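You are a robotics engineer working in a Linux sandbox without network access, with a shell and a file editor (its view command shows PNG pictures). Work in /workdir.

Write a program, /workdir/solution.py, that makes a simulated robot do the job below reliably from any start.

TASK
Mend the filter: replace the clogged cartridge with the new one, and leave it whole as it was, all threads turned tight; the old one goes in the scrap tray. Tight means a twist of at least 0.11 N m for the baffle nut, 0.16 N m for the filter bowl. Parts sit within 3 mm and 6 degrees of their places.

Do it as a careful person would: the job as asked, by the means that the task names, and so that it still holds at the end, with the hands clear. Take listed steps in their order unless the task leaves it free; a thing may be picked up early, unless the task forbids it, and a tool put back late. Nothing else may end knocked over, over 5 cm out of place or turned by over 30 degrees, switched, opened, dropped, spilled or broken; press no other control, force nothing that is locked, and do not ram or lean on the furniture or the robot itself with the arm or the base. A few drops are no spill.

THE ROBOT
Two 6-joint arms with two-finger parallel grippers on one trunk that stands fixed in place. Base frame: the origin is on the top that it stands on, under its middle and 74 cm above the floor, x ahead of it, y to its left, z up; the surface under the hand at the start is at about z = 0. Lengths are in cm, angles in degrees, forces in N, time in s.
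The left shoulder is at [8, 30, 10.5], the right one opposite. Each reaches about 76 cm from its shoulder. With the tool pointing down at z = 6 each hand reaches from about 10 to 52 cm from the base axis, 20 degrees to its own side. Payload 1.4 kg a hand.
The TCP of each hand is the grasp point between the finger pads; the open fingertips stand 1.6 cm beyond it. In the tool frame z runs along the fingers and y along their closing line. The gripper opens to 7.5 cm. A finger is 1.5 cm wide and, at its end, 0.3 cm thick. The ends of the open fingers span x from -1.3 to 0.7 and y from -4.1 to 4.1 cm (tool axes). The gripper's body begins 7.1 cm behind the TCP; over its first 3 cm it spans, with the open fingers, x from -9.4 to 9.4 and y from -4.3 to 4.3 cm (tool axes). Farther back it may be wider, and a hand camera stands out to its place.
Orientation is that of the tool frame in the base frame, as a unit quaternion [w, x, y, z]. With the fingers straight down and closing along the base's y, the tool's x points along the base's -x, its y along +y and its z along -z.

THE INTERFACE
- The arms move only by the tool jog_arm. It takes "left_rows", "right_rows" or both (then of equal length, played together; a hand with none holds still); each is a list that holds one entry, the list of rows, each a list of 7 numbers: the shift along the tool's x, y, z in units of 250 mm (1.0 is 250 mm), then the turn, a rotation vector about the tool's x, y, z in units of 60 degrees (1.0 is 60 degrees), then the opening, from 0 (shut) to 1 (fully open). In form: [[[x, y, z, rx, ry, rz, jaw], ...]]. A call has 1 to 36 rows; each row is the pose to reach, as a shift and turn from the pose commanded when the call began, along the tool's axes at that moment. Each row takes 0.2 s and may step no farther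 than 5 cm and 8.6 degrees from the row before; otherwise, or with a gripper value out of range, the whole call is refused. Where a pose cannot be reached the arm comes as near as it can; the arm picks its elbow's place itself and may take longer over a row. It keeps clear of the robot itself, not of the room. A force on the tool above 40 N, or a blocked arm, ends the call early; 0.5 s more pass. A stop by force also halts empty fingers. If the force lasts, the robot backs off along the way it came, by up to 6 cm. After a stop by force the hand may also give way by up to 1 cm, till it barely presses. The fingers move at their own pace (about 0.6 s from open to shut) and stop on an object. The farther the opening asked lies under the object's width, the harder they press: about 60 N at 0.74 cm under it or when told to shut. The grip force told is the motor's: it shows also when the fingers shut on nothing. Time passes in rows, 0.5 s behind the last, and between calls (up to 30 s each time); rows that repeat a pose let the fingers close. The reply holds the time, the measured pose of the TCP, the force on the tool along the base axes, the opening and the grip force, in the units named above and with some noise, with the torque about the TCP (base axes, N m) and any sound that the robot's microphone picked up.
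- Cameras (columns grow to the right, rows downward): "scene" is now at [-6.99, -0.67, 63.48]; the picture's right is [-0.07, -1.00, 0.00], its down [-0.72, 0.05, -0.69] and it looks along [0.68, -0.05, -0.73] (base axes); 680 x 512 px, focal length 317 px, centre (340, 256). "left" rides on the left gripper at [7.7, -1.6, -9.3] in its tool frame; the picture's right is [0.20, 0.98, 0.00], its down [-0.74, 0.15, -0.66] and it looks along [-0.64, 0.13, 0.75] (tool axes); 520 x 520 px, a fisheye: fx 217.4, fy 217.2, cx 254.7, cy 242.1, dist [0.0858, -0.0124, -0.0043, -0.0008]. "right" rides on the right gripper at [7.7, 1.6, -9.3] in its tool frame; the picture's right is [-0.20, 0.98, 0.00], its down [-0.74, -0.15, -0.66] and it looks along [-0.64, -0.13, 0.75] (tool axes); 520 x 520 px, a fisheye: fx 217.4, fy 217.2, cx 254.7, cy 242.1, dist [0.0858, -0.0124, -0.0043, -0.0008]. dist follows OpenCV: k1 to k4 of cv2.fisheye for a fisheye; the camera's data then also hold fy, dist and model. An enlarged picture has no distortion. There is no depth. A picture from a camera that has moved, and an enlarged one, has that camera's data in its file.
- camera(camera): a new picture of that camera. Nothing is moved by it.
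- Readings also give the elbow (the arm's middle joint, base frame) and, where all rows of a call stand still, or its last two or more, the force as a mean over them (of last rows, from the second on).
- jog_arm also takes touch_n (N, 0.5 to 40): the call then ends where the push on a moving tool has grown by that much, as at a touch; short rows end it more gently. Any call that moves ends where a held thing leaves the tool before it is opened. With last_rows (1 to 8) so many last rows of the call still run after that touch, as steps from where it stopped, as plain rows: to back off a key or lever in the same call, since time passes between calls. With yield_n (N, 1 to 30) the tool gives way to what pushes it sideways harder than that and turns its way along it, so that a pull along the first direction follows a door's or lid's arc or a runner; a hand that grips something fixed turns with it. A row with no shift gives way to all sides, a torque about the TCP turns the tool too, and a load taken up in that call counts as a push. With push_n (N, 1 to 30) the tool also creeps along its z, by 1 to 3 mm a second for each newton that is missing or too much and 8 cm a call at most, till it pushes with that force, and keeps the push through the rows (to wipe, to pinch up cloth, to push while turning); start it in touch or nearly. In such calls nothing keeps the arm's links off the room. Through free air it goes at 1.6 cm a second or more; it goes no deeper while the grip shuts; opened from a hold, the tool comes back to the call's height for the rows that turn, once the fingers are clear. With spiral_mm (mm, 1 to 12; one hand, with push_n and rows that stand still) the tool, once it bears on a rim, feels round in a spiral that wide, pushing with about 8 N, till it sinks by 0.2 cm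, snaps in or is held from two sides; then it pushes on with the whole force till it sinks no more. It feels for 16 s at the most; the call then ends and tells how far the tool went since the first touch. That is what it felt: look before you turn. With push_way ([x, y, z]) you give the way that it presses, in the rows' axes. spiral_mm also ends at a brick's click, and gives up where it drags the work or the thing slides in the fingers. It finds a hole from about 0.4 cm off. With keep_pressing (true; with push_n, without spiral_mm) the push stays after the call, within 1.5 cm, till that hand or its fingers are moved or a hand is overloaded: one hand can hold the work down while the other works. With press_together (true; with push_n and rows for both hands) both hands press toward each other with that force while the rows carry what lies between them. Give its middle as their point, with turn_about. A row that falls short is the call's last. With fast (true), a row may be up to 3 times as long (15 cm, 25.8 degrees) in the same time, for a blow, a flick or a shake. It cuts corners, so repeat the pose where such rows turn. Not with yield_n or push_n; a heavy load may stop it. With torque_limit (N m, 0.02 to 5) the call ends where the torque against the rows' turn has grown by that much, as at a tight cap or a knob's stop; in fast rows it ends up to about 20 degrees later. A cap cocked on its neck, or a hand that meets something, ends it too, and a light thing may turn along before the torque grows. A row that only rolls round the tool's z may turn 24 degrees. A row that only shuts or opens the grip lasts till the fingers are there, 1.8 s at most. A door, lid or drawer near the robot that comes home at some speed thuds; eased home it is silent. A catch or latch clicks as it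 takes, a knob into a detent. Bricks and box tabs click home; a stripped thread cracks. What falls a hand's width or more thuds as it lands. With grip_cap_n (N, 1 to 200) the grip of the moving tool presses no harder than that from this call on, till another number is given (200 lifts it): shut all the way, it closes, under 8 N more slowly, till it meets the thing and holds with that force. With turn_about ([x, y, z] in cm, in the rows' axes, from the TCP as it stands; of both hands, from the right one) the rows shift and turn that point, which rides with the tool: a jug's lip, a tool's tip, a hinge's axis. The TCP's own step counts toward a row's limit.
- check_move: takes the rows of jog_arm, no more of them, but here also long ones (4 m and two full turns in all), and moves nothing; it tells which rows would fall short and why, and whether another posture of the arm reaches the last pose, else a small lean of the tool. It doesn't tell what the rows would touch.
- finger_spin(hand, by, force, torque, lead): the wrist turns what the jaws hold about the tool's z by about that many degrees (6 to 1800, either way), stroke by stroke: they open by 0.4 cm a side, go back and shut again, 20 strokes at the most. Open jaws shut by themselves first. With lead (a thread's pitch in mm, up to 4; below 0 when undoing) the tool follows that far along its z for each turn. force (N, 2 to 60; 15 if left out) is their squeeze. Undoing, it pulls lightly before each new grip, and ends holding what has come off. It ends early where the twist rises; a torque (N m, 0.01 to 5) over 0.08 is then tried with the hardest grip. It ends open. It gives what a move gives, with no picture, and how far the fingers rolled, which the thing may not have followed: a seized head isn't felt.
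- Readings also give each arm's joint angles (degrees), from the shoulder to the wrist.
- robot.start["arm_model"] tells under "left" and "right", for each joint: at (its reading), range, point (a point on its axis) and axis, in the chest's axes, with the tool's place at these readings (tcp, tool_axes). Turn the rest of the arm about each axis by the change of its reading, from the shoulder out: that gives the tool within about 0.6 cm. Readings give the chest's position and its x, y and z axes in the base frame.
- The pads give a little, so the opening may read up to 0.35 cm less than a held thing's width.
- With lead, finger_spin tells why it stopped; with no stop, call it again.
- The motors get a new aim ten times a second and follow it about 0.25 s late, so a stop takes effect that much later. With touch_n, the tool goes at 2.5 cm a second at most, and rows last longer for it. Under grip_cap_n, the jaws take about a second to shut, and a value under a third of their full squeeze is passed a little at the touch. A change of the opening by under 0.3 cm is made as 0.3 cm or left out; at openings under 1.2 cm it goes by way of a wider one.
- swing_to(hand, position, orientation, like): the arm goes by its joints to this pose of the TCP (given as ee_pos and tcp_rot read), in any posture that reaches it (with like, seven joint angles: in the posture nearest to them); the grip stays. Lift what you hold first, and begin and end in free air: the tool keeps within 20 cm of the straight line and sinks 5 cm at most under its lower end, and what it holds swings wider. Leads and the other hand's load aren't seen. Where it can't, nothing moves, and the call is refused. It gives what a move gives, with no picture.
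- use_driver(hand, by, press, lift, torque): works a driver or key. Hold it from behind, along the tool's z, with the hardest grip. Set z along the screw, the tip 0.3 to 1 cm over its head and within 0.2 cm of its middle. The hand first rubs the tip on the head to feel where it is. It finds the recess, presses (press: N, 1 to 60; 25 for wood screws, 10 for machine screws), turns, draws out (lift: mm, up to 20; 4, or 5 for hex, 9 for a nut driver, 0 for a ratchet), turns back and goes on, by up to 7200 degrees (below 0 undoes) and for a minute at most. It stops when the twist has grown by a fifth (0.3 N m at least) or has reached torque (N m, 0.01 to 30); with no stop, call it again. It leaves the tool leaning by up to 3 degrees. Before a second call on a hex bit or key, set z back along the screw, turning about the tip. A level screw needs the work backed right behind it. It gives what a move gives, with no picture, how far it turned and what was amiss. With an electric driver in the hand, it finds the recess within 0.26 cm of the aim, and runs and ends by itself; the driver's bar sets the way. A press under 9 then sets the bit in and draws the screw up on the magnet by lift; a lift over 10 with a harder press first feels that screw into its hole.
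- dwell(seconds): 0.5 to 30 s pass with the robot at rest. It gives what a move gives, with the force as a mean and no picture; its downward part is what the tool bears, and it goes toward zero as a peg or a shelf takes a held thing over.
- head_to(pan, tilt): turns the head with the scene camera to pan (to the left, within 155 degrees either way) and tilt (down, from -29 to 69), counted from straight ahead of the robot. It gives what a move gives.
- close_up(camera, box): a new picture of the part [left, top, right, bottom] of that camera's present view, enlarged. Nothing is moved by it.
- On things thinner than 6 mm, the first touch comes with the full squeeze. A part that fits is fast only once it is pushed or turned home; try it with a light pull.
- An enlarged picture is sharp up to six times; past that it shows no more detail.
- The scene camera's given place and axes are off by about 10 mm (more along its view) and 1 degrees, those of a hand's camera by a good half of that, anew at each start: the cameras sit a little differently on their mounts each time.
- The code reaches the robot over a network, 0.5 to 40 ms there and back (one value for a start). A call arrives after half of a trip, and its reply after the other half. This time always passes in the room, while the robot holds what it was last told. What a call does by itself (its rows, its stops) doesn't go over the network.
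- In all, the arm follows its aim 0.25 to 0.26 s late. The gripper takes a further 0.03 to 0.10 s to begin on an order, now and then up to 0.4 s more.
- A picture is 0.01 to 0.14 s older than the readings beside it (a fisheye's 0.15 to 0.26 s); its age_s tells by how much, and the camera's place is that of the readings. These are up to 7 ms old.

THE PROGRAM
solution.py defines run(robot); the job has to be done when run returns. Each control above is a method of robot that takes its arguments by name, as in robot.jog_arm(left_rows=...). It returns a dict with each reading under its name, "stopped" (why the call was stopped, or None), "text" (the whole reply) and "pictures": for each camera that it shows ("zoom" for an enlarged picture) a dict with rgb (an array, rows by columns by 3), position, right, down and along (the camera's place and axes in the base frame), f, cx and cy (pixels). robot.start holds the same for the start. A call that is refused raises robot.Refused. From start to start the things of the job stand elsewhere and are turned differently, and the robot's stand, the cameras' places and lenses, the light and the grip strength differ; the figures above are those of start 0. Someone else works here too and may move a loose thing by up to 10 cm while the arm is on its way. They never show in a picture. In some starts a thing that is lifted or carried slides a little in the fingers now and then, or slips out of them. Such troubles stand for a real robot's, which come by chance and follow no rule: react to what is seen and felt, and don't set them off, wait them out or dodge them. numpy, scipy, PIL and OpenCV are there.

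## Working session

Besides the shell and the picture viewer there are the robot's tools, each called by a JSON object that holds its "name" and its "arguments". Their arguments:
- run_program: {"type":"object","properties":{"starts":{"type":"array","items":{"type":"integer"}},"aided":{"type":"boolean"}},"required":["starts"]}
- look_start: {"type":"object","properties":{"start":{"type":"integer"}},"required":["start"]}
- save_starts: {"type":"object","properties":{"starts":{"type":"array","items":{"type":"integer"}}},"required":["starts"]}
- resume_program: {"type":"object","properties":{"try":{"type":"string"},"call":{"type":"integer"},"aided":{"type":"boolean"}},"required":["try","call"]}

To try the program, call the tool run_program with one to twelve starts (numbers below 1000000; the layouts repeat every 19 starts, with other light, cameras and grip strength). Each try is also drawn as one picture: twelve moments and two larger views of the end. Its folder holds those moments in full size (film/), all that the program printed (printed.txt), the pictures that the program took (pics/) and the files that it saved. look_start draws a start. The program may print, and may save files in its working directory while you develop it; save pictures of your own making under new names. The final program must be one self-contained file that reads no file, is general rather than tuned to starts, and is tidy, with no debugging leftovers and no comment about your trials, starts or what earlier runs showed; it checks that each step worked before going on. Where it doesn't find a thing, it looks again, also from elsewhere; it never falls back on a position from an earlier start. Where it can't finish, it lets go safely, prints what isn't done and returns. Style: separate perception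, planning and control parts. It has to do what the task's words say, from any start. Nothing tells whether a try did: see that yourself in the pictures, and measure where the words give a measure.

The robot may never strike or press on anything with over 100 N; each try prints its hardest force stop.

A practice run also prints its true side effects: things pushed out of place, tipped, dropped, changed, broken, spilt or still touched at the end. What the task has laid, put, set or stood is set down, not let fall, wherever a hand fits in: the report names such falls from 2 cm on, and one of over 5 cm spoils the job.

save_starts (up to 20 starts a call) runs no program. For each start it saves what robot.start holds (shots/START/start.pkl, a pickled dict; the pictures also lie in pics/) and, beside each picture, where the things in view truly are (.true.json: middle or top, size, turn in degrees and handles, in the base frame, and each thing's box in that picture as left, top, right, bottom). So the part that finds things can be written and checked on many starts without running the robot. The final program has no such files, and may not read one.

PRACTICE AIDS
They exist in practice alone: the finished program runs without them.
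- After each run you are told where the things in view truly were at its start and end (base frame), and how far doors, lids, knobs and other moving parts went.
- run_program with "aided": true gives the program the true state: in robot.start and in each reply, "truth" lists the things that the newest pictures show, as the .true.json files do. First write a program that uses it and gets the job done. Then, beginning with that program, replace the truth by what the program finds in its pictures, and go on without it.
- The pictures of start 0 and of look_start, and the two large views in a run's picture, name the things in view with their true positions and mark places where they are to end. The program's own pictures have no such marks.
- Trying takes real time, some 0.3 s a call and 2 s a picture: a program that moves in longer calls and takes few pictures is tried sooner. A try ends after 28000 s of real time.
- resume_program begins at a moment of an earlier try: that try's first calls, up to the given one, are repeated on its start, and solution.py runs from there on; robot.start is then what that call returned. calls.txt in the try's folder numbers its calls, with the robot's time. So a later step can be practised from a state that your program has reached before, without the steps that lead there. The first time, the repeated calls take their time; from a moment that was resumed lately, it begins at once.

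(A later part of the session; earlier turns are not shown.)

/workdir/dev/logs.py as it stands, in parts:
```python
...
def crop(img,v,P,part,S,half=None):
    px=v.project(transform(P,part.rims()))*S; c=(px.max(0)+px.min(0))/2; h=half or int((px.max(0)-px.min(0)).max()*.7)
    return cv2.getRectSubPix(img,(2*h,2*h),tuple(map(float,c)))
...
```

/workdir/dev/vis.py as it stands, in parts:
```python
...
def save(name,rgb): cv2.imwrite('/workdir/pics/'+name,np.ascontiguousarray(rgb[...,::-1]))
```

View /workdir/pics/m.png

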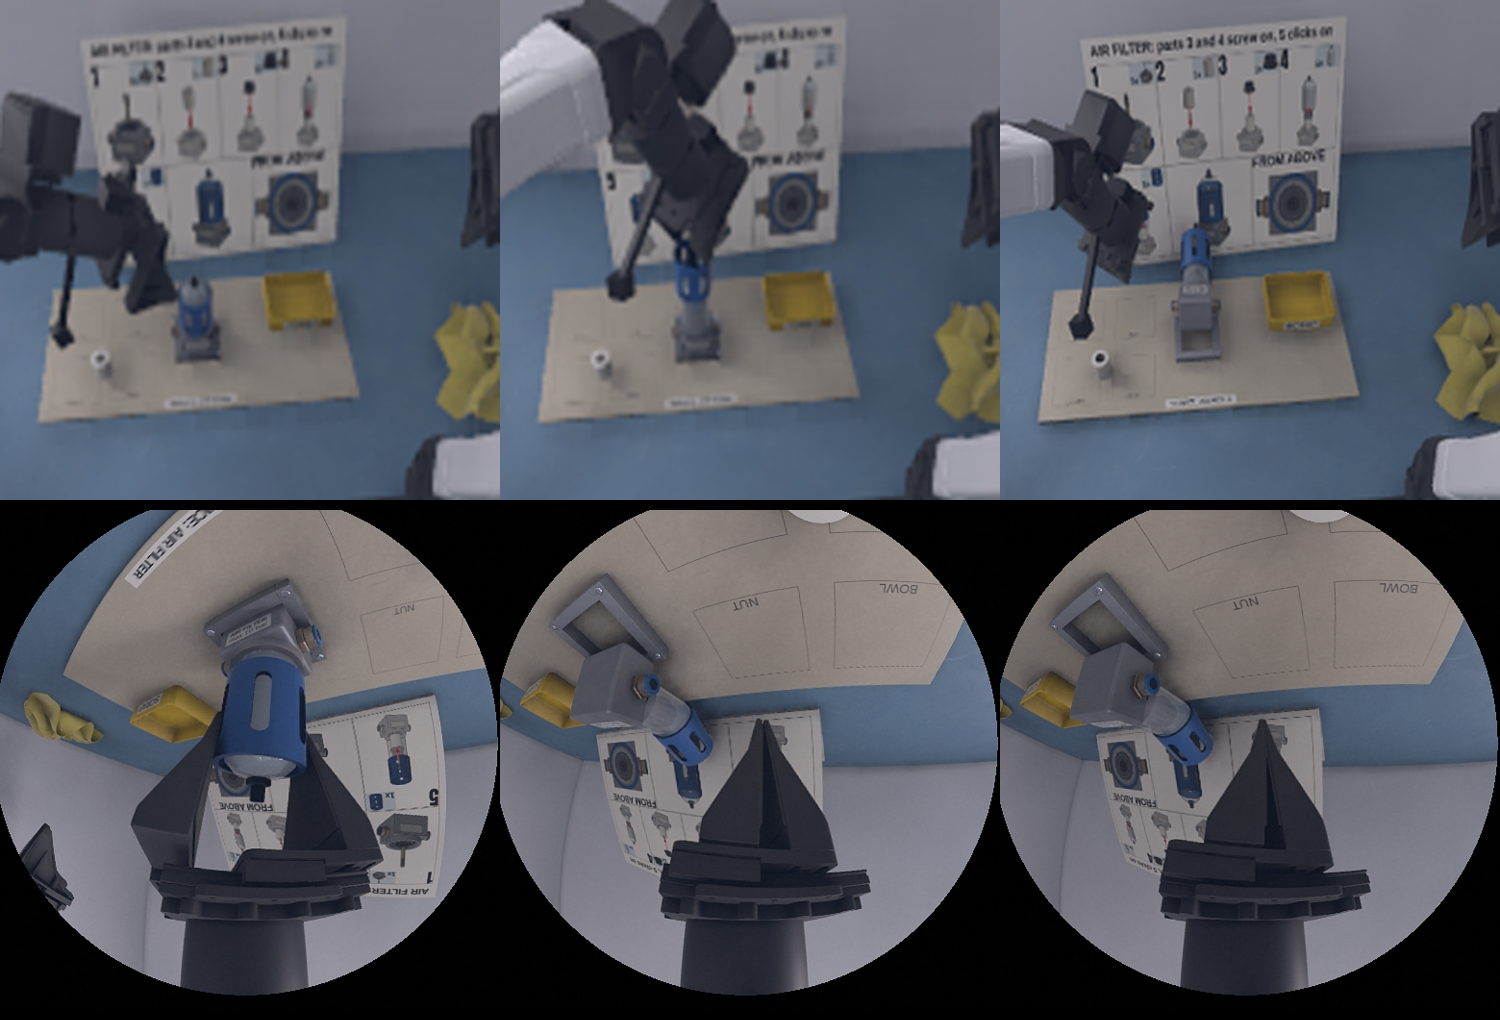

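```bash
cd /workdir; cat dev/sum.sh; for d in runs/032_start*; do echo == $d; grep HOLD $d/log.txt | sed -E 's/ +/ /g' | cut -c1-190; done | head -170
```

```text
#!/bin/bash
for d in /workdir/runs/$1*; do echo "== $(basename $d)"; grep -E "$2" $d/log.txt | cut -c1-${3:-170}; done
== runs/032_start19
 HOLD bowl guard [-0.13 0.08 0.23] [1.4 2.7] score 0.75 expected ERR [ 0.2 -0.05 -0.26] y-79.0 t1 fit ERR [ 0.21 -0.05 -0.04] y-79.0 t1
 HOLD filter bowl [0.05 0.19 0.07] [-0.9 0.3] score 0.52 expected ERR [ 0.46 -0.1 -0.14] y119.0 t0 fit ERR [ 0.2 -0.03 -0.07] y119.0 t0
 HOLD baffle nut [0.02 0.05 0.11] [-1.5 1.4] score 0.58 expected ERR [ 0.41 -0.13 -0.23] y87.0 t1 fit ERR [ 0.38 -0.06 -0.12] y87.0 t1
 HOLD clogged cartridge [-0.17 0.16 0.17] [0.1 6.3] score 0.56 expected ERR [ 0.07 0.07 -0.04] y-105.0 t1 fit ERR [0.13 0.21 0.12] y-105.0 t1
 HOLD new cartridge [-0.09 -0.11 0.1 ] [1.1 2.5] score 0.40 expected ERR [-0.02 -0.15 0.03] y-68.0 t1 fit ERR [-0.03 -0.29 0.13] y-68.0 t1
 HOLD new cartridge [-0.02 -0.02 -0.01] [0.3 2.7] score 0.45 expected ERR [ 0.03 0.09 -0.03] y-92.0 t0 fit ERR [ 0.08 0.04 -0.04] y-92.0 t0
 HOLD baffle nut [ 0.06 -0.08 -0.06] [-0.4 -1.3] score 0.57 expected ERR [ 0.36 -0.22 -0.1 ] y87.0 t0 fit ERR [ 0.45 -0.21 -0.16] y87.0 t0
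 HOLD baffle nut [-0.01 -0.27 -0.18] [-1.8 -0.7] score 0.61 expected ERR [0.02 0.14 0.17] y88.0 t0 fit ERR [ 0.23 0. -0.01] y88.0 t0
 HOLD filter bowl [ 0.01 -0.12 -0.01] [-2. -0.2] score 0.51 expected ERR [-0.03 0.05 0.02] y118.0 t0 fit ERR [-0.07 0.04 -0. ] y118.0 t0
 HOLD filter bowl [-0.04 -0.12 -0.02] [-2. 0.2] score 0.46 expected ERR [-0.11 0.22 0.1 ] y87.0 t1 fit ERR [-0.16 0.22 0.07] y87.0 t1
 HOLD bowl guard [-0.02 0.06 0.04] [1.9 1.7] score 0.73 expected ERR [ 0.07 -0.03 -0.06] y-79.0 t1 fit ERR [ 0.14 -0.05 -0.03] y-79.0 t1
 HOLD bowl guard [0.02 0.04 0.05] [2. 0.5] score 0.71 expected ERR [-0.09 0.21 0.15] y-89.0 t1 fit ERR [-0.05 0.15 0.2 ] y-89.0 t1
== runs/032_start20
 HOLD bowl guard [-0.15 0.14 0.23] [0.9 2.2] score 0.70 expected ERR [ 0.08 -0.02 -0.11] y-57.0 t0 fit ERR [-0. 0.05 0.11] y-57.0 t0
 HOLD filter bowl [0.05 0.05 0.09] [-2. 0.8] score 0.51 expected ERR [ 0.05 -0.03 -0.08] y65.0 t1 fit ERR [-0. 0.21 0.01] y65.0 t1
 HOLD baffle nut [0.02 0.04 0.08] [0.4 1.1] score 0.63 expected ERR [ 0.02 0.08 -0.02] y54.0 t0 fit ERR [0.03 0.13 0.06] y54.0 t0
 HOLD clogged cartridge [ 0.04 -0.07 0.08] [-1.5 0.1] score 0.56 expected ERR [ 0.31 -0.13 -0.2 ] y-144.0 t0 fit ERR [ 0.31 -0.18 -0.12] y-144.0 t0
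 HOLD new cartridge [-0.11 0.33 0.08] [2. 8.6] score 0.39 expected ERR [ 0. -0.18 -0.05] y-17.0 t0 fit ERR [0.15 0.09 0.01] y-17.0 t0
 HOLD new cartridge [-0.06 0.33 0.07] [2. 5.3] score 0.38 expected ERR [ 0.07 -0.15 0.06] y17.0 t0 fit ERR [0.01 0.13 0.12] y17.0 t0
 HOLD baffle nut [-0.02 -0.05 0.01] [-0.3 1. ] score 0.60 expected ERR [-0.05 0.06 -0.02] y53.0 t0 fit ERR [-0.03 0.02 -0.02] y53.0 t0
 HOLD baffle nut [-0. -0.16 -0.01] [-1.3 -0. ] score 0.60 expected ERR [-0.02 0.16 0.08] y85.0 t1 fit ERR [0.1 0.08 0.06] y85.0 t1
 HOLD filter bowl [ 0.03 -0.1 0.07] [-2. 0.5] score 0.49 expected ERR [ 0.04 -0.01 -0.06] y64.0 t0 fit ERR [0.05 0.08 0.01] y64.0 t0
 HOLD filter bowl [ 0.05 -0.08 0.07] [-0.5 -0.1] score 0.50 expected ERR [ 0.01 0.13 -0.02] y83.0 t0 fit ERR [0.05 0.15 0.06] y83.0 t0
 HOLD bowl guard [-0.08 0.11 0.11] [1.3 1.8] score 0.71 expected ERR [-0.02 -0.04 0.01] y-57.0 t0 fit ERR [-0.03 0. 0.12] y-57.0 t0
 HOLD bowl guard [-0.02 0.12 0.1 ] [ 2. -0.] score 0.68 expected ERR [0.02 0.05 0.07] y-89.0 t0 fit ERR [-0.01 0.07 0.17] y-89.0 t0
== runs/032_start21
 HOLD bowl guard [-0.03 0.02 0.07] [0.2 2.9] score 0.68 expected ERR [ 0.07 0. -0.15] y-69.0 t0 fit ERR [ 0.18 0.05 -0.08] y-69.0 t0
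 HOLD filter bowl [-0.07 -0.26 -0.03] [-0.6 1.5] score 0.47 expected ERR [ 0.05 -0. -0.01] y118.0 t2 fit ERR [ 0.26 0.06 -0.04] y118.0 t2
 HOLD baffle nut [ 0.05 -0.13 0.03] [0.9 0.8] score 0.56 expected ERR [-0.01 0.02 -0.06] y-87.0 t0 fit ERR [ 0.12 -0.05 -0.03] y-87.0 t0
 HOLD clogged cartridge [-0.17 0.03 -0. ] [-0.9 11.6] score 0.57 expected ERR [ 0.11 -0.07 -0.06] y-59.0 t0 fit ERR [ 0.23 0.07 -0.1 ] y-59.0 t0
 HOLD new cartridge [-0.06 -0. 0.08] [-0.7 0.2] score 0.37 expected ERR [ 0.03 -0.12 -0.01] y-75.0 t0 fit ERR [-0.02 -0.1 0.08] y-75.0 t0
 HOLD new cartridge [ 0.02 0.03 -0.07] [-2. 0.4] score 0.40 expected ERR [-0.05 -0.1 -0.01] y-123.0 t0 fit ERR [ 0.04 -0.07 -0.08] y-123.0 t0
 HOLD baffle nut [-0.6 -0.24 0.65] [ 0.6 -19.1] score 0.41 expected ERR [0.04 0.03 0.03] y-84.0 t0 fit ERR [-0.81 -0.21 0.63] y-84.0 t0
 HOLD baffle nut [ 0.24 -0.05 -0.11] [-1.7 -0.8] score 0.56 expected ERR [ 0. -0.1 -0.08] y-106.0 t0 fit ERR [ 0.2 -0.22 -0.19] y-106.0 t0
 HOLD filter bowl [0. 0.07 0.03] [1.1 0.2] score 0.47 expected ERR [ 0.08 -0.06 0.04] y118.0 t0 fit ERR [ 0.1 -0.03 0.07] y118.0 t0
 HOLD filter bowl [0.01 0.08 0.03] [1.2 0.2] score 0.45 expected ERR [-0.01 -0.17 -0.03] y84.0 t0 fit ERR [ 0.01 -0.16 -0.01] y84.0 t0
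 HOLD bowl guard [0.01 0.03 0.03] [1.5 0.9] score 0.65 expected ERR [-0.07 0.03 -0.01] y-69.0 t0 fit ERR [-0.01 0.01 0.02] y-69.0 t0
 HOLD bowl guard [-0.01 -0.02 -0.01] [-1. 2.3] score 0.66 expected ERR [-0.16 -0.01 0.07] y-89.0 t0 fit ERR [-0.05 0.02 0.06] y-89.0 t0
== runs/032_start22
 HOLD bowl guard [-0.08 0.07 0.27] [1.4 2. ] score 0.71 expected ERR [ 0.26 0.07 -0.32] y-85.0 t0 fit ERR [ 0.28 0.07 -0.05] y-85.0 t0
 HOLD filter bowl [-0.12 -0.16 0.06] [-2. 1.7] score 0.36 expected ERR [ 0.5 -0.16 -0.1 ] y116.0 t1 fit ERR [ 0.5 -0.14 -0.04] y116.0 t1
 HOLD baffle nut [-0.02 -0.04 -0.02] [-1.8 -1.4] score 0.58 expected ERR [ 0.21 0. -0.09] y74.0 t1 fit ERR [ 0.2 -0.03 -0.11] y74.0 t1
 HOLD clogged cartridge [-0.12 -0.1 0.15] [-2. 7.4] score 0.59 expected ERR [ 0. -0.01 0.05] y-144.0 t1 fit ERR [ 0.02 -0.12 0.18] y-144.0 t1
 HOLD new cartridge [0.03 0.01 0.07] [-0.9 -0.4] score 0.38 expected ERR [ 0.08 0.02 -0.01] y-68.0 t0 fit ERR [0.11 0.05 0.05] y-68.0 t0
 HOLD new cartridge [-0.02 0.02 0.03] [-1. 0.8] score 0.41 expected ERR [-0.01 0.14 0.1 ] y-141.0 t0 fit ERR [0.04 0.14 0.13] y-141.0 t0
 HOLD baffle nut [-0.02 0.01 0.01] [-0.9 2. ] score 0.59 expected ERR [ 0.22 0.1 -0.07] y74.0 t0 fit ERR [ 0.21 0.12 -0.06] y74.0 t0
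 HOLD baffle nut [ 0.01 0.03 -0.01] [0.7 0.5] score 0.60 expected ERR [0.04 0.1 0.09] y89.0 t0 fit ERR [0.03 0.13 0.08] y89.0 t0
 HOLD filter bowl [-0.02 0.06 0.01] [-1.3 0.4] score 0.45 expected ERR [ 0.11 -0.02 0.02] y116.0 t0 fit ERR [-0.05 -0.01 0.03] y116.0 t0
 HOLD filter bowl [ 0.07 -0.04 0.01] [-1.6 -0.2] score 0.50 expected ERR [0.05 0.1 0.09] y86.0 t1 fit ERR [-0. 0.2 0.1] y86.0 t1
 HOLD bowl guard [-0.11 0.04 -0.01] [1.4 2.2] score 0.73 expected ERR [ 0.25 0.22 -0.11] y-85.0 t0 fit ERR [ 0.25 0.19 -0.13] y-85.0 t0
 HOLD bowl guard [-0.01 -0.02 -0.08] [0.3 0.3] score 0.70 expected ERR [0.03 0.11 0.11] y-90.0 t1 fit ERR [0.04 0.07 0.03] y-90.0 t1
== runs/032_start23
== runs/032_start24
 HOLD bowl guard [0.02 0.04 0.12] [2. 0.9] score 0.70 expected ERR [ 0.1 0.11 -0.15] y-67.0 t0 fit ERR [ 0.18 0.08 -0.03] y-67.0 t0
 HOLD filter bowl [0.03 0.08 0.04] [-1.4 -0.6] score 0.52 expected ERR [ 0.22 0.11 -0.04] y127.0 t1 fit ERR [ 0.04 0.06 -0. ] y127.0 t1
 HOLD baffle nut [0. 0.06 0.15] [-0.4 0.1] score 0.58 expected ERR [ 0.36 -0.03 -0.16] y65.0 t1 fit ERR [ 0.32 0.02 -0.01] y65.0 t1
 HOLD clogged cartridge [-0.04 -0.05 0.03] [2. 6.8] score 0.50 expected ERR [ 0.1 -0.02 -0.07] y-60.0 t0 fit ERR [ 0.3 -0.04 -0.05] y-60.0 t0
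 HOLD new cartridge [-0.1 0.01 0. ] [-2. 1.9] score 0.41 expected ERR [ 0.3 0.02 -0.06] y45.0 t0 fit ERR [ 0.26 0.09 -0.06] y45.0 t0
 HOLD new cartridge [ 0.01 0.02 -0.04] [-1.8 1.1] score 0.36 expected ERR [0.01 0.01 0.06] y39.0 t0 fit ERR [0.07 0.08 0.02] y39.0 t0
 HOLD baffle nut [ 0.03 -0.1 -0.12] [ 0.6 -0.1] score 0.58 expected ERR [0.41 0.04 0.03] y65.0 t0 fit ERR [ 0.5 -0.01 -0.09] y65.0 t0
 HOLD baffle nut [ 0.08 -0.23 -0.18] [-0.5 -2.5] score 0.59 expected ERR [-0.04 0.04 0.09] y82.0 t0 fit ERR [ 0.18 -0.03 -0.09] y82.0 t0
 HOLD filter bowl [ 0.04 -0.17 -0.02] [-2. -0.7] score 0.51 expected ERR [-0.03 0.07 0.08] y127.0 t0 fit ERR [-0.02 0.05 0.06] y127.0 t0
 HOLD filter bowl [ 0.02 -0.13 -0.01] [-2. -0.6] score 0.53 expected ERR [-0.16 0.03 0.08] y88.0 t1 fit ERR [-0.21 0.03 0.06] y88.0 t1
 HOLD bowl guard [-0.13 0.08 0.15] [2. 1.3] score 0.68 expected ERR [ 0. -0.06 -0.03] y-67.0 t0 fit ERR [-0.05 -0.11 0.12] y-67.0 t0
 HOLD bowl guard [-0.01 0.02 0.07] [1.9 1.2] score 0.68 expected ERR [-0.05 -0.05 -0.05] y-90.0 t0 fit ERR [-0. -0.12 0.02] y-90.0 t0
== runs/032_start25
 HOLD bowl guard [0.02 0. 0.17] [0.1 0.7] score 0.71 expected ERR [ 0.08 -0.04 -0.2 ] y-78.0 t0 fit ERR [ 0.14 -0.04 -0.03] y-78.0 t0
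 HOLD filter bowl [0.03 0.03 0.04] [-0.2 0.1] score 0.49 expected ERR [ 0.14 -0.07 -0.07] y74.0 t0 fit ERR [ 0.13 -0.01 -0.03] y74.0 t0
 HOLD baffle nut [ 0.04 -0.04 0.01] [-0.4 1. ] score 0.59 expected ERR [-0.03 0.1 0.06] y-28.0 t0 fit ERR [0.03 0.12 0.07] y-28.0 t0
 HOLD clogged cartridge [ 0.03 -0.06 -0. ] [-1. 0.6] score 0.55 expected ERR [ 0.22 -0.07 -0.13] y-129.0 t0 fit ERR [ 0.24 -0.12 -0.13] y-129.0 t0
 HOLD new cartridge [-0.11 0.05 0.03] [-0.7 1.6] score 0.41 expected ERR [ 0.06 -0.04 -0.03] y-144.0 t0 fit ERR [-0.01 0.04 0. ] y-144.0 t0
 HOLD new cartridge [-0.39 0.05 0.16] [-0.7 8.2] score 0.36 expected ERR [0.11 0.05 0.03] y-169.0 t0 fit ERR [0.01 0.17 0.17] y-169.0 t0
 HOLD baffle nut [-0.02 0.17 0.1 ] [1.6 3. ] score 0.55 expected ERR [-0.05 0.09 -0.01] y-30.0 t0 fit ERR [-0.14 0.21 0.09] y-30.0 t0
 HOLD baffle nut [ 0.02 -0.01 -0.02] [0.9 0.5] score 0.63 expected ERR [ 0.09 -0.07 -0.06] y-17.0 t0 fit ERR [ 0.12 -0.05 -0.08] y-17.0 t0
 HOLD filter bowl [ 0.03 -0.02 0.04] [-2. 0.2] score 0.48 expected ERR [0.17 0.01 0.1 ] y73.0 t0 fit ERR [0.11 0.15 0.13] y73.0 t0
 HOLD filter bowl [ 0.02 -0.02 0.04] [-1.2 0.3] score 0.48 expected ERR [0.05 0.1 0.05] y91.0 t0 fit ERR [0. 0.17 0.09] y91.0 t0
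 HOLD bowl guard [-0.12 0.09 0.02] [1.7 1.7] score 0.72 expected ERR [ 0.08 -0.02 -0.03] y-78.0 t0 fit ERR [ 0.05 -0.02 -0.02] y-78.0 t0
 HOLD bowl guard [-0.1 0.04 0.01] [1.3 2.3] score 0.69 expected ERR [-0.04 0.05 0.11] y-89.0 t0 fit ERR [-0.02 0.02 0.12] y-89.0 t0
== runs/032_start26
 HOLD bowl guard [-0.19 0.06 0.3 ] [0.9 2.1] score 0.69 expected ERR [ 0.14 0.04 -0.21] y-62.0 t1 fit ERR [0.06 0.01 0.09] y-62.0 t1
 HOLD filter bowl [0.1 0.12 0.12] [-2. 0.4] score 0.44 expected ERR [ 0.18 -0.03 -0. ] y64.0 t0 fit ERR [0.08 0.27 0.12] y64.0 t0
 HOLD baffle nut [0.06 0.08 0.12] [0.5 0.8] score 0.53 expected ERR [ 0.26 0.15 -0.12] y-14.0 t0 fit ERR [0.24 0.25 0. ] y-14.0 t0
 HOLD clogged cartridge [ 0.04 -0.04 0.07] [-2. -1.4] score 0.51 expected ERR [ 0.12 -0.12 -0.12] y-145.0 t1 fit ERR [ 0.13 -0.11 -0.06] y-145.0 t1
 HOLD new cartridge [-0.01 0.05 0.04] [-0.8 0.8] score 0.44 expected ERR [ 0.08 0.01 -0.1 ] y137.0 t0 fit ERR [ 0.1 0.08 -0.05] y137.0 t0
 HOLD new cartridge [-0.09 0.04 0.08] [0.5 1.5] score 0.44 expected ERR [0.04 0.07 0.05] y123.0 t0 fit ERR [-0. 0.11 0.13] y123.0 t0
 HOLD baffle nut [-0.03 -0.09 -0.08] [-1.1 -1.4] score 0.54 expected ERR [0.28 0.17 0.03] y-13.0 t0 fit ERR [ 0.32 0.09 -0.05] y-13.0 t0
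 HOLD baffle nut [-0.06 -0.13 -0.15] [ 0.6 -0.9] score 0.60 expected ERR [0.05 0.25 0.14] y-11.0 t0 fit ERR [ 0.13 0.12 -0.01] y-11.0 t0
 HOLD filter bowl [0.02 0.03 0.06] [-1.3 0.7] score 0.43 expected ERR [ 0.07 -0.04 -0.03] y64.0 t0 fit ERR [0.04 0.11 0.03] y64.0 t0
 HOLD filter bowl [ 0.02 -0.07 0.06] [-2. 0.6] score 0.51 expected ERR [0.08 0.03 0.03] y82.0 t0 fit ERR [0.03 0.14 0.09] y82.0 t0
 HOLD bowl guard [-0.23 0.23 0.16] [1.5 2.2] score 0.69 expected ERR [ 0.16 -0.07 -0.08] y-62.0 t0 fit ERR [-0.02 0.01 0.07] y-62.0 t0
 HOLD bowl guard [-0.2 0.26 0.15] [1.8 1.5] score 0.71 expected ERR [ 0.15 -0. 0.02] y-91.0 t0 fit ERR [0.03 0.17 0.18] y-91.0 t0
== runs/032_start31
 HOLD bowl guard [-0.08 0.04 0.15] [0.7 1.8] score 0.72 expected ERR [ 0.15 -0.01 -0.13] y-67.0 t0 fit ERR [ 0.16 -0. 0.02] y-67.0 t0
 HOLD filter bowl [0.12 0.02 0.04] [-1.1 -1.2] score 0.48 expected ERR [ 0.25 0.07 -0.16] y125.0 t0 fit ERR [ 0.14 0.08 -0.12] y125.0 t0
 HOLD baffle nut [ 0.04 -0.26 -0.02] [-1. -0.2] score 0.59 expected ERR [-0.04 0.58 0.01] y136.0 t0 fit ERR [ 0.18 0.69 -0.01] y136.0 t0
 HOLD clogged cartridge [-0.32 0.14 0.18] [-0.3 8.7] score 0.56 expected ERR [ 0.2 -0.05 -0.12] y-65.0 t1 fit ERR [0.07 0.05 0.04] y-65.0 t1
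 HOLD new cartridge [-0.04 0.15 0.17] [0.4 0.6] score 0.43 expected ERR [-0.06 0.02 -0.01] y-6.0 t0 fit ERR [-0.08 0.16 0.17] y-6.0 t0
 HOLD new cartridge [-0.01 0.04 0.07] [1.1 1.3] score 0.38 expected ERR [0.02 0.09 0.05] y54.0 t0 fit ERR [0.03 0.12 0.11] y54.0 t0
 HOLD baffle nut [ 0.09 -0.07 -0.06] [-0.2 -0.2] score 0.59 expected ERR [-0.07 -0.08 0.08] y132.0 t0 fit ERR [ 0.02 -0.15 0.02] y132.0 t0
 HOLD baffle nut [ 0.12 -0.2 -0.12] [-0.7 0.5] score 0.60 expected ERR [ 0.04 -0.08 -0.01] y166.0 t0 fit ERR [ 0.26 -0.17 -0.14] y166.0 t0
 HOLD filter bowl [0. 0. 0.] [0. 0.] score 0.49 expected ERR [ 0.14 -0.01 -0. ] y125.0 t0 fit ERR [ 0.14 -0.01 -0. ] y125.0 t0
 HOLD filter bowl [-0.02 -0. 0.04] [-1.6 -0.1] score 0.50 expected ERR [-0.04 -0.09 -0.06] y87.0 t0 fit ERR [-0.16 -0.05 -0.02] y87.0 t0
 HOLD bowl guard [-0.08 0.05 -0.02] [1.1 2.2] score 0.70 expected ERR [ 0.08 0.02 -0.01] y-67.0 t0 fit ERR [ 0.11 0.03 -0.04] y-67.0 t0
 HOLD bowl guard [-0.06 0.09 0.01] [1.6 1.9] score 0.69 expected ERR [-0.01 -0.01 0.03] y-88.0 t1 fit ERR [0.02 0. 0.03] y-88.0 t1
== runs/032_start32
 HOLD bowl guard [-0.1 0.01 0.21] [-0.6 3. ] score 0.67 expected ERR [ 0.04 0.04 -0.14] y-60.0 t1 fit ERR [0.06 0.1 0.07] y-60.0 t1
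 HOLD filter bowl [-0.02 0.06 0.06] [-0.6 0.3] score 0.46 expected ERR [ 0.22 -0.27 -0.22] y63.0 t1 fit ERR [ 0.16 -0.18 -0.16] y63.0 t1
 HOLD baffle nut [-0.03 0.14 0.06] [0.8 3.9] score 0.54 expected ERR [-0.01 -0.4 0.07] y56.0 t1 fit ERR [-0.06 -0.28 0.12] y56.0 t1
 HOLD clogged cartridge [-0.17 0.09 0.08] [1.1 0.7] score 0.53 expected ERR [ 0.16 -0.04 -0.05] y-48.0 t1 fit ERR [ 0.01 -0.09 0.03] y-48.0 t1
 HOLD new cartridge [-0.12 -0.17 0.13] [-2. 1.4] score 0.24 expected ERR [0.1 0.04 0. ] y25.0 t0 fit ERR [ 0.02 -0.07 0.13] y25.0 t0
 HOLD new cartridge [ 0.01 -0.13 0.04] [-2. -3.3] score 0.25 expected ERR [ 0.08 -0.1 -0.05] y-86.0 t0 fit ERR [ 0.04 0. -0.02] y-86.0 t0
 HOLD baffle nut [-0.01 0.26 0.23] [0.6 2.4] score 0.48 expected ERR [-0.14 -0.37 -0. ] y42.0 t0 fit ERR [-0.24 -0.13 0.22] y42.0 t0
 HOLD baffle nut [ 0.03 -0.19 -0.05] [-1.3 0.9] score 0.53 expected ERR [ 0.07 -0.13 -0.14] y73.0 t0 fit ERR [ 0.25 -0.18 -0.19] y73.0 t0
 HOLD filter bowl [ 0.04 -0.06 -0.02] [-2. -0.4] score 0.47 expected ERR [ 0.04 -0.05 -0.05] y63.0 t0 fit ERR [-0.01 0.04 -0.08] y63.0 t0
 HOLD filter bowl [ 0.14 -0.07 -0.05] [-0.2 -0.6] score 0.48 expected ERR [-0.06 -0.12 0.04] y82.0 t0 fit ERR [ 0.03 -0.07 -0.01] y82.0 t0
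 HOLD bowl guard [-0.14 0.08 0.15] [0. 2.] score 0.65 expected ERR [ 0.02 -0.01 -0.05] y-59.0 t0 fit ERR [-0.06 0.04 0.1 ] y-59.0 t0
 HOLD bowl guard [-0.17 0.18 0.07] [1.8 0.7] score 0.68 expected ERR [ 0.05 -0.18 -0.09] y-85.0 t0 fit ERR [-0.08 -0.1 -0.02] y-85.0 t0
== runs/032_start33
 HOLD bowl guard [-0.02 0.07 0.18] [2. 0.7] score 0.72 expected ERR [ 0.02 -0.01 -0.21] y-71.0 t0 fit ERR [ 0.05 -0.04 -0.03] y-71.0 t0
 HOLD filter bowl [ 0.05 0.13 -0.07] [0.3 0.4] score 0.48 expected ERR [ 0.43 -0. -0.02] y111.0 t3 fit ERR [ 0.32 0.08 -0.09] y111.0 t3
 HOLD baffle nut [-0.04 -0. 0.04] [0.1 0.9] score 0.58 expected ERR [ 0.24 -0.12 -0.16] y54.0 t1 fit ERR [ 0.22 -0.15 -0.12] y54.0 t1
 HOLD clogged cartridge [-0.26 0.07 0.16] [2. 6.9] score 0.50 expected ERR [-0.19 -0.01 0.09] y-75.0 t0 fit ERR [-0.25 -0.01 0.23] y-75.0 t0
 HOLD new cartridge [-0.2 -0.06 0.02] [-0.3 7.9] score 0.32 expected ERR [ 0.1 -0.15 -0.03] y138.0 t1 fit ERR [ 0.14 -0.2 -0.03] y138.0 t1
 HOLD new cartridge [-0.1 0.05 -0.03] [1.6 8.2] score 0.38 expected ERR [-0.04 -0.04 0.02] y88.0 t1 fit ERR [ 0.05 -0.15 -0.03] y88.0 t1
 HOLD baffle nut [-0.03 0.03 0.01] [0.4 1.3] score 0.57 expected ERR [ 0.3 -0.02 0. ] y54.0 t0 fit ERR [ 0.28 -0.01 0.02] y54.0 t0
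 HOLD baffle nut [-0.03 -0.21 -0.51] [-1.2 2.7] score 0.58 expected ERR [-0.03 0.02 0.48] y71.0 t0 fit ERR [ 0.15 -0.07 -0.03] y71.0 t0
 HOLD filter bowl [0.04 0.04 0.14] [-1.7 -0.3] score 0.46 expected ERR [ 0.09 -0.01 -0.08] y110.0 t0 fit ERR [-0.09 -0. 0.07] y110.0 t0
 HOLD filter bowl [0.1 0.01 0.15] [-1.6 -0.7] score 0.49 expected ERR [ 0.08 -0.12 -0.14] y79.0 t0 fit ERR [-0.03 -0.01 0.01] y79.0 t0
 HOLD bowl guard [-0.05 0.09 0.03] [2. 0.6] score 0.70 expected ERR [0. 0.02 0.06] y-71.0 t0 fit ERR [-0.02 0. 0.08] y-71.0 t0
 HOLD bowl guard [ 0.02 0.02 -0.03] [0.8 0.5] score 0.68 expected ERR [-0.18 -0.02 0.11] y-89.0 t0 fit ERR [-0.14 -0.04 0.08] y-89.0 t0
== runs/032_start36
 HOLD bowl guard [0.02 0.02 0.17] [0. 2.] score 0.68 expected ERR [ 0.1 0.09 -0.16] y-44.0 t0 fit ERR [0.16 0.19 0.01] y-44.0 t0
 HOLD filter bowl [0.03 0.02 0.06] [-2. -0.5] score 0.51 expected ERR [ 0.18 0.1 -0.01] y54.0 t0 fit ERR [0.08 0.25 0.04] y54.0 t0
 HOLD baffle nut [ 0.07 -0.09 -0.04] [-1.9 0.5] score 0.56 expected ERR [ 0.33 -0.18 -0.11] y67.0 t1 fit ERR [ 0.43 -0.18 -0.15] y67.0 t1
 HOLD clogged cartridge [-0.34 0.13 0.24] [1.8 7.9] score 0.54 expected ERR [ 0.14 -0.09 -0.11] y-61.0 t0 fit ERR [ 0.01 -0.07 0.11] y-61.0 t0
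 HOLD new cartridge [-0.14 0.04 0.01] [-1.5 1.3] score 0.43 expected ERR [ 0.08 -0.09 0.08] y-145.0 t0 fit ERR [-0.02 -0. 0.09] y-145.0 t0
 HOLD new cartridge [-0.06 0.03 -0.02] [-1.3 0.7] score 0.42 expected ERR [0.04 0.08 0.13] y-170.0 t0 fit ERR [0.04 0.16 0.1 ] y-170.0 t0
 HOLD baffle nut [0.01 0.02 0.02] [0.6 3. ] score 0.53 expected ERR [ 0.22 -0.13 -0.04] y66.0 t0 fit ERR [ 0.24 -0.08 -0.02] y66.0 t0
 HOLD baffle nut [-0.06 -0.14 -0.09] [-0.2 2.1] score 0.57 expected ERR [-0.05 0.12 0.14] y83.0 t0 fit ERR [0.06 0.03 0.04] y83.0 t0
 HOLD filter bowl [ 0.03 -0.11 -0. ] [-2. -0.3] score 0.49 expected ERR [ 0.11 -0.03 -0.06] y54.0 t0 fit ERR [ 0.09 0.01 -0.07] y54.0 t0
 HOLD filter bowl [ 0.14 -0.16 -0. ] [-2. -1.1] score 0.50 expected ERR [-0.11 0.1 0.11] y79.0 t1 fit ERR [-0.09 0.15 0.1 ] y79.0 t1
 HOLD bowl guard [-0.08 0.09 0.11] [1.1 1.9] score 0.67 expected ERR [-0.05 0.03 -0.03] y-43.0 t0 fit ERR [-0.06 0.06 0.08] y-43.0 t0
 HOLD bowl guard [0.04 0.01 0.03] [0.1 0.5] score 0.68 expected ERR [-0.14 -0.01 0.02] y-90.0 t0 fit ERR [-0.07 -0.01 0.05] y-90.0 t0
```

```bash
cd /workdir; python3 -c "
from PIL import Image, ImageEnhance
fs=['runs/032_start23/film/05_69s.png','runs/032_start23/film/06_88s.png']
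W=Image.new('RGB',(1280,1040))
for k,f in enumerate(fs):
    i=Image.open(f).crop((270,90,350,220)).resize((640,1040),Image.BICUBIC)
    W.paste(ImageEnhance.Brightness(i).enhance(1.6),(640*k,0))
W.save('pics/m.png')
"; grep -n -B22 -A40 'HOLD baffle nut \[-0.03 -0.21' runs/032_start33/log.txt | cut -c1-170
```

```text
395-  SEAT new cartridge [0. 0.] at [0.2  0.12] above rest -0.26 ERR [ 0.21 -0.1  -0.26] y79.0 t0
396-   l t630 1 [0.02 0.10 7.49 y-34 l29 s-0] lag [0.23 -0.02 0.27|-0.9 -0.8 0.2] F -0 -0 1.1 Tz 0.01 w 4.78 0 
397-   l t632 4 [-0.19 0.14 11.89 y-34 l28 s0] lag [-0.21 0.03 -0.32|1.0 0.8 0.1] F -1 0 -1.3 Tz -0.01 w 4.78 0 
398-  fix l [0.01 0.07 0.01|-0.0 0.0 0.1] sd 0.11
399-  CONFIRM new cartridge [ 0.09 -0.02  4.9 ] score 0.51 ERR [ 0.09 -0.12  0.  ] y79.0 t0
400-STEP put_on baffle nut t632 cpu 16 head (array([0. , 0. , 5.2]), -89.0, 0)
401-PLAN baffle nut left lean 20 yaw -51 merit 1.00
402-   l t635 11 [-7.61 -6.40 4.98 y-51 l20 s0] lag [0.20 0.15 -0.03|0.1 -0.1 0.0] F -0 -0 1.0 Tz 0.01 w 4.78 0 
403-  fix l [0.16 0.42 0.09|-0.2 0.4 -0.5] sd 0.37
404-  CONFIRM baffle nut [-7.57 -6.8   0.8 ] score 0.57 ERR [ 0.23 -0.   -0.05] y54.0 t0
405-   l t637 1 [-7.83 -6.55 4.95 y-51 l20 s-0] lag [-0.02 -0.04 -0.06|-0.2 0.0 -0.1] F 2 -3 0.1 Tz -0.02 w 4.78 0 
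406-   l t638 4 [-7.88 -6.62 3.21 y-52 l20 s-0] lag [-0.06 -0.12 0.15|-0.1 0.1 -0.2] F 0 0 1.3 Tz -0.02 w 4.78 0 
407-   l t639 1 [-7.91 -6.45 2.96 y-52 l20 s-0] lag [-0.10 0.06 -0.10|-0.1 0.1 -0.1] F -0 -0 1.2 Tz 0.0 w 4.78 0 
408-   l t641 1 [-7.79 -6.61 3.09 y-51 l20 s0] lag [0.02 -0.10 0.03|0.2 -0.4 0.3] F -1 2 -0.2 Tz -0.01 w 4.78 0 
409-   l t642 1 [-7.75 -6.56 3.05 y-51 l20 s0] lag [0.06 -0.06 -0.00|0.1 -0.1 -0.0] F -1 1 0.4 Tz 0.0 w 4.78 0 
410-   l t643 1 [-7.70 -6.40 3.03 y-51 l20 s-0] lag [0.11 0.11 -0.03|0.1 0.3 0.1] F 1 -2 -0.0 Tz -0.01 w 4.78 0 
411-   l t645 1 [-7.80 -6.35 3.01 y-51 l20 s-0] lag [0.02 0.16 -0.05|0.1 0.2 0.0] F 0 -0 -0.0 Tz -0.01 w 2.35 27 
412-   l t646 2 [-7.79 -6.33 4.01 y-51 l20 s-0] lag [0.01 0.02 -0.00|-0.0 0.0 0.1] F -1 0 -1.6 Tz 0.02 w 2.35 27 
413-  fix l [0.07 0.28 0.02|-0.2 0.2 -0.5] sd 0.31
414-  HOLD baffle nut [-0.03  0.03  0.01] [0.4 1.3] score 0.57 expected ERR [ 0.3  -0.02  0.  ] y54.0 t0 fit ERR [ 0.28 -0.01  0.02] y54.0 t0
415-   l t649 11 [-0.34 0.36 12.81 y-35 l20 s-0] lag [0.07 0.08 0.09|-0.2 -0.1 -0.2] F -0 0 1.1 Tz 0.01 w 2.35 25 
416-  fix l [-0.24 -0.12 0.02|0.1 -0.2 0.2] sd 0.10
417:  HOLD baffle nut [-0.03 -0.21 -0.51] [-1.2  2.7] score 0.58 expected ERR [-0.03  0.02  0.48] y71.0 t0 fit ERR [ 0.15 -0.07 -0.03] y71.0 t0
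418-   l t651 1 [-0.15 0.56 12.72 y-34 l20 s-0] lag [-0.04 -0.13 -0.12|-0.1 0.3 0.2] F -2 1 -1.2 Tz 0.02 w 2.35 26 
419-   l t652 1 [-0.14 0.61 12.87 y-35 l20 s0] lag [-0.02 -0.09 0.04|0.4 -0.1 -0.2] F 0 -1 -0.2 Tz 0.0 w 2.35 26 
420-   l t653 1 [-0.12 0.77 12.80 y-34 l20 s-0] lag [-0.01 0.08 -0.04|-0.0 0.1 -0.0] F 2 -2 0.9 Tz 0.01 w 2.35 26 
421-   l t654 1 [-0.14 0.75 12.80 y-35 l20 s-0] lag [-0.03 0.05 -0.04|0.0 0.0 -0.2] F 0 -0 -0.6 Tz -0.01 w 2.35 25 
422-   l t655 2 [-0.22 0.61 12.35 y-34 l20 s-0] lag [-0.10 -0.08 0.14|0.1 0.0 0.2] F 1 0 0.8 Tz 0.0 w 2.35 26 
423-   l t657 3 [-0.15 0.69 12.17 y-34 l20 s-0] lag [0.07 0.08 -0.04|0.0 0.1 0.1] F -1 1 0.0 Tz 0.0 w 2.35 26 
424-   l t658 3 [-0.15 0.66 12.15 y-34 l20 s-0] lag [0.06 0.03 0.09|0.0 0.1 0.1] F 1 -1 5.6 Tz -0.01 w 2.35 26 
425-  SEAT baffle nut [0.  0.5] at [-0.01  0.45] above rest 1.04 ERR [-0.05 -0.02  0.39] y71.0 t0
426-   l t660 2 [-0.05 0.60 12.45 y-34 l20 s-0] lag [0.09 -0.05 -0.20|-0.2 -0.3 0.1] F -2 1 -1.6 Tz -0.01 w 2.35 26 
427-   l t661 1 [-0.41 0.25 12.51 y-35 l20 s-0] lag [-0.01 -0.03 0.06|-0.2 -0.0 -0.2] F 2 -1 0.4 Tz 0.01 w 2.35 25 
428-   l t662 1 [-0.41 0.29 12.48 y-34 l20 s0] lag [-0.00 0.01 0.03|0.2 -0.0 0.1] F -1 1 -0.3 Tz 0.02 w 2.35 26 
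429-   l t663 1 [-0.41 0.33 12.30 y-34 l20 s0] lag [-0.01 0.05 0.09|0.3 -0.1 0.1] F 0 -0 1.1 Tz 0.02 w 2.35 25 
430-   l t665 3 [-0.46 0.31 12.14 y-34 l20 s0] lag [-0.05 -0.02 -0.02|0.0 -0.0 0.0] F 1 -1 3.8 Tz 0.04 w 2.35 26 
431-   l t666 3 [-0.43 0.27 12.05 y-35 l20 s-0] lag [-0.02 -0.05 0.03|-0.3 -0.1 -0.2] F 1 -0 6.1 Tz -0.03 w 2.35 26 
432-  SEAT baffle nut [0. 0.] at [-0.01 -0.02] above rest 0.93 ERR [-0.02 -0.11  0.38] y71.0 t0
433-   l t668 2 [-0.37 0.29 12.25 y-34 l20 s-0] lag [0.06 0.02 -0.30|0.1 0.1 0.2] F -1 1 -1.6 Tz -0.03 w 2.35 26 
434-   l t669 1 [-0.54 0.35 12.24 y-34 l20 s-0] lag [-0.01 -0.02 -0.01|0.1 -0.1 -0.0] F 2 -2 0.6 Tz -0.05 w 2.35 25 
435-   l t670 3 [-0.56 0.43 12.20 y-34 l20 s-0] lag [-0.02 0.08 0.11|0.0 0.1 0.1] F 2 -2 0.3 Tz -0.02 w 2.35 25 
436-   l t672 3 [-0.63 0.41 12.15 y-34 l20 s-0] lag [-0.09 0.06 0.20|0.0 0.1 -0.0] F -1 1 1.8 Tz -0.01 w 2.35 26 
437-   l t673 3 [-0.66 0.40 12.12 y-35 l20 s-0] lag [-0.12 0.05 0.33|0.0 -0.0 -0.1] F 1 -1 5.2 Tz -0.01 w 2.35 25 
438-  SEAT baffle nut [-0.15  0.  ] at [-0.28 -0.04] above rest 1.01 ERR [-0.05 -0.08  0.36] y71.0 t0
439-   l t674 2 [-0.66 0.42 12.47 y-35 l20 s-0] lag [0.00 0.02 -0.16|-0.1 0.0 -0.0] F -1 1 -1.8 Tz 0.0 w 2.35 26 
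440-   l t676 1 [-0.31 0.28 12.37 y-34 l19 s-0] lag [-0.03 0.08 -0.11|0.1 0.4 0.0] F -2 1 -1.6 Tz 0.01 w 2.35 25 
441-   l t677 1 [-0.23 0.12 12.44 y-35 l20 s-0] lag [0.05 -0.08 -0.03|0.1 -0.0 -0.1] F -0 1 -0.7 Tz 0.01 w 2.35 25 
442-   l t678 1 [-0.25 0.22 12.44 y-34 l20 s-0] lag [0.03 0.02 -0.03|0.1 0.0 -0.0] F 1 -1 1.0 Tz -0.01 w 2.35 25 
443-   l t679 1 [-0.31 0.25 12.30 y-34 l20 s-0] lag [-0.02 0.05 0.09|-0.1 0.2 0.0] F 1 -1 0.1 Tz 0.03 w 2.35 26 
444-   l t680 3 [-0.33 0.20 12.18 y-34 l20 s-0] lag [-0.02 -0.05 0.02|-0.0 -0.1 0.0] F 1 -1 1.2 Tz 0.0 w 2.35 26 
445-   l t682 3 [-0.34 0.24 11.99 y-34 l20 s-0] lag [-0.04 -0.00 -0.03|-0.1 0.1 -0.0] F 1 -1 1.0 Tz -0.01 w 2.35 25 
446-   l t684 3 [-0.30 0.34 11.83 y-34 l20 s-0] lag [0.00 0.10 -0.05|0.0 0.2 -0.0] F 1 -1 0.7 Tz 0.02 w 2.35 26 
447-   l t685 3 [-0.32 0.27 11.73 y-34 l20 s-0] lag [-0.02 0.04 -0.01|-0.1 0.1 -0.0] F 0 0 0.6 Tz 0.0 w 2.35 26 
448-   l t686 3 [-0.38 0.26 11.58 y-34 l20 s-0] lag [-0.08 0.03 -0.01|-0.0 0.1 -0.0] F 2 -1 3.2 Tz -0.01 w 2.35 26 
449-   l t688 3 [-0.41 0.25 11.54 y-35 l20 s-0] lag [-0.12 0.02 0.10|-0.1 -0.0 -0.1] F 1 -0 4.2 Tz 0.02 w 2.35 26 
450-  SEAT baffle nut [ 0.15 -0.  ] at [ 0.01 -0.04] above rest 0.43 ERR [-0.01 -0.04  0.38] y71.0 t0
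451-   l t692 9 [0.04 0.61 11.42 y-94 l20 s-0] lag [0.01 0.12 0.40|-0.2 0.1 0.9] F -3 3 10.2 Tz 0.04 w 2.35 25 
452-  fix l [-0.07 -0.01 0.15|-0.1 -0.2 0.1] sd 0.27
453-   l t693 1 [0.03 0.57 11.17 y-93 l20 s0] lag [0.05 0.08 0.01|-0.4 -0.2 0.9] F -1 1 2.8 Tz 0.04 w 3.65 0 
454-   l t697 17 [-0.20 -0.29 11.05 y25 l20 s0] lag [0.14 -0.12 -0.08|0.2 0.0 -0.7] F 1 -0 0.0 Tz -0.03 w 3.65 0 
455-  fix l [-0.04 0.07 0.02|-0.0 -0.1 -0.1] sd 0.15
456-  CONFIRM baffle nut [ 0.01 -0.05  8.88] score 0.54 ERR [ 0.01 -0.05  0.03] y12.0 t0
457-   l t698 1 [-0.30 -0.20 11.07 y25 l20 s0] lag [0.04 -0.04 -0.07|0.1 0.0 -0.3] F 1 -1 0.8 Tz -0.01 w 3.65 0 
```

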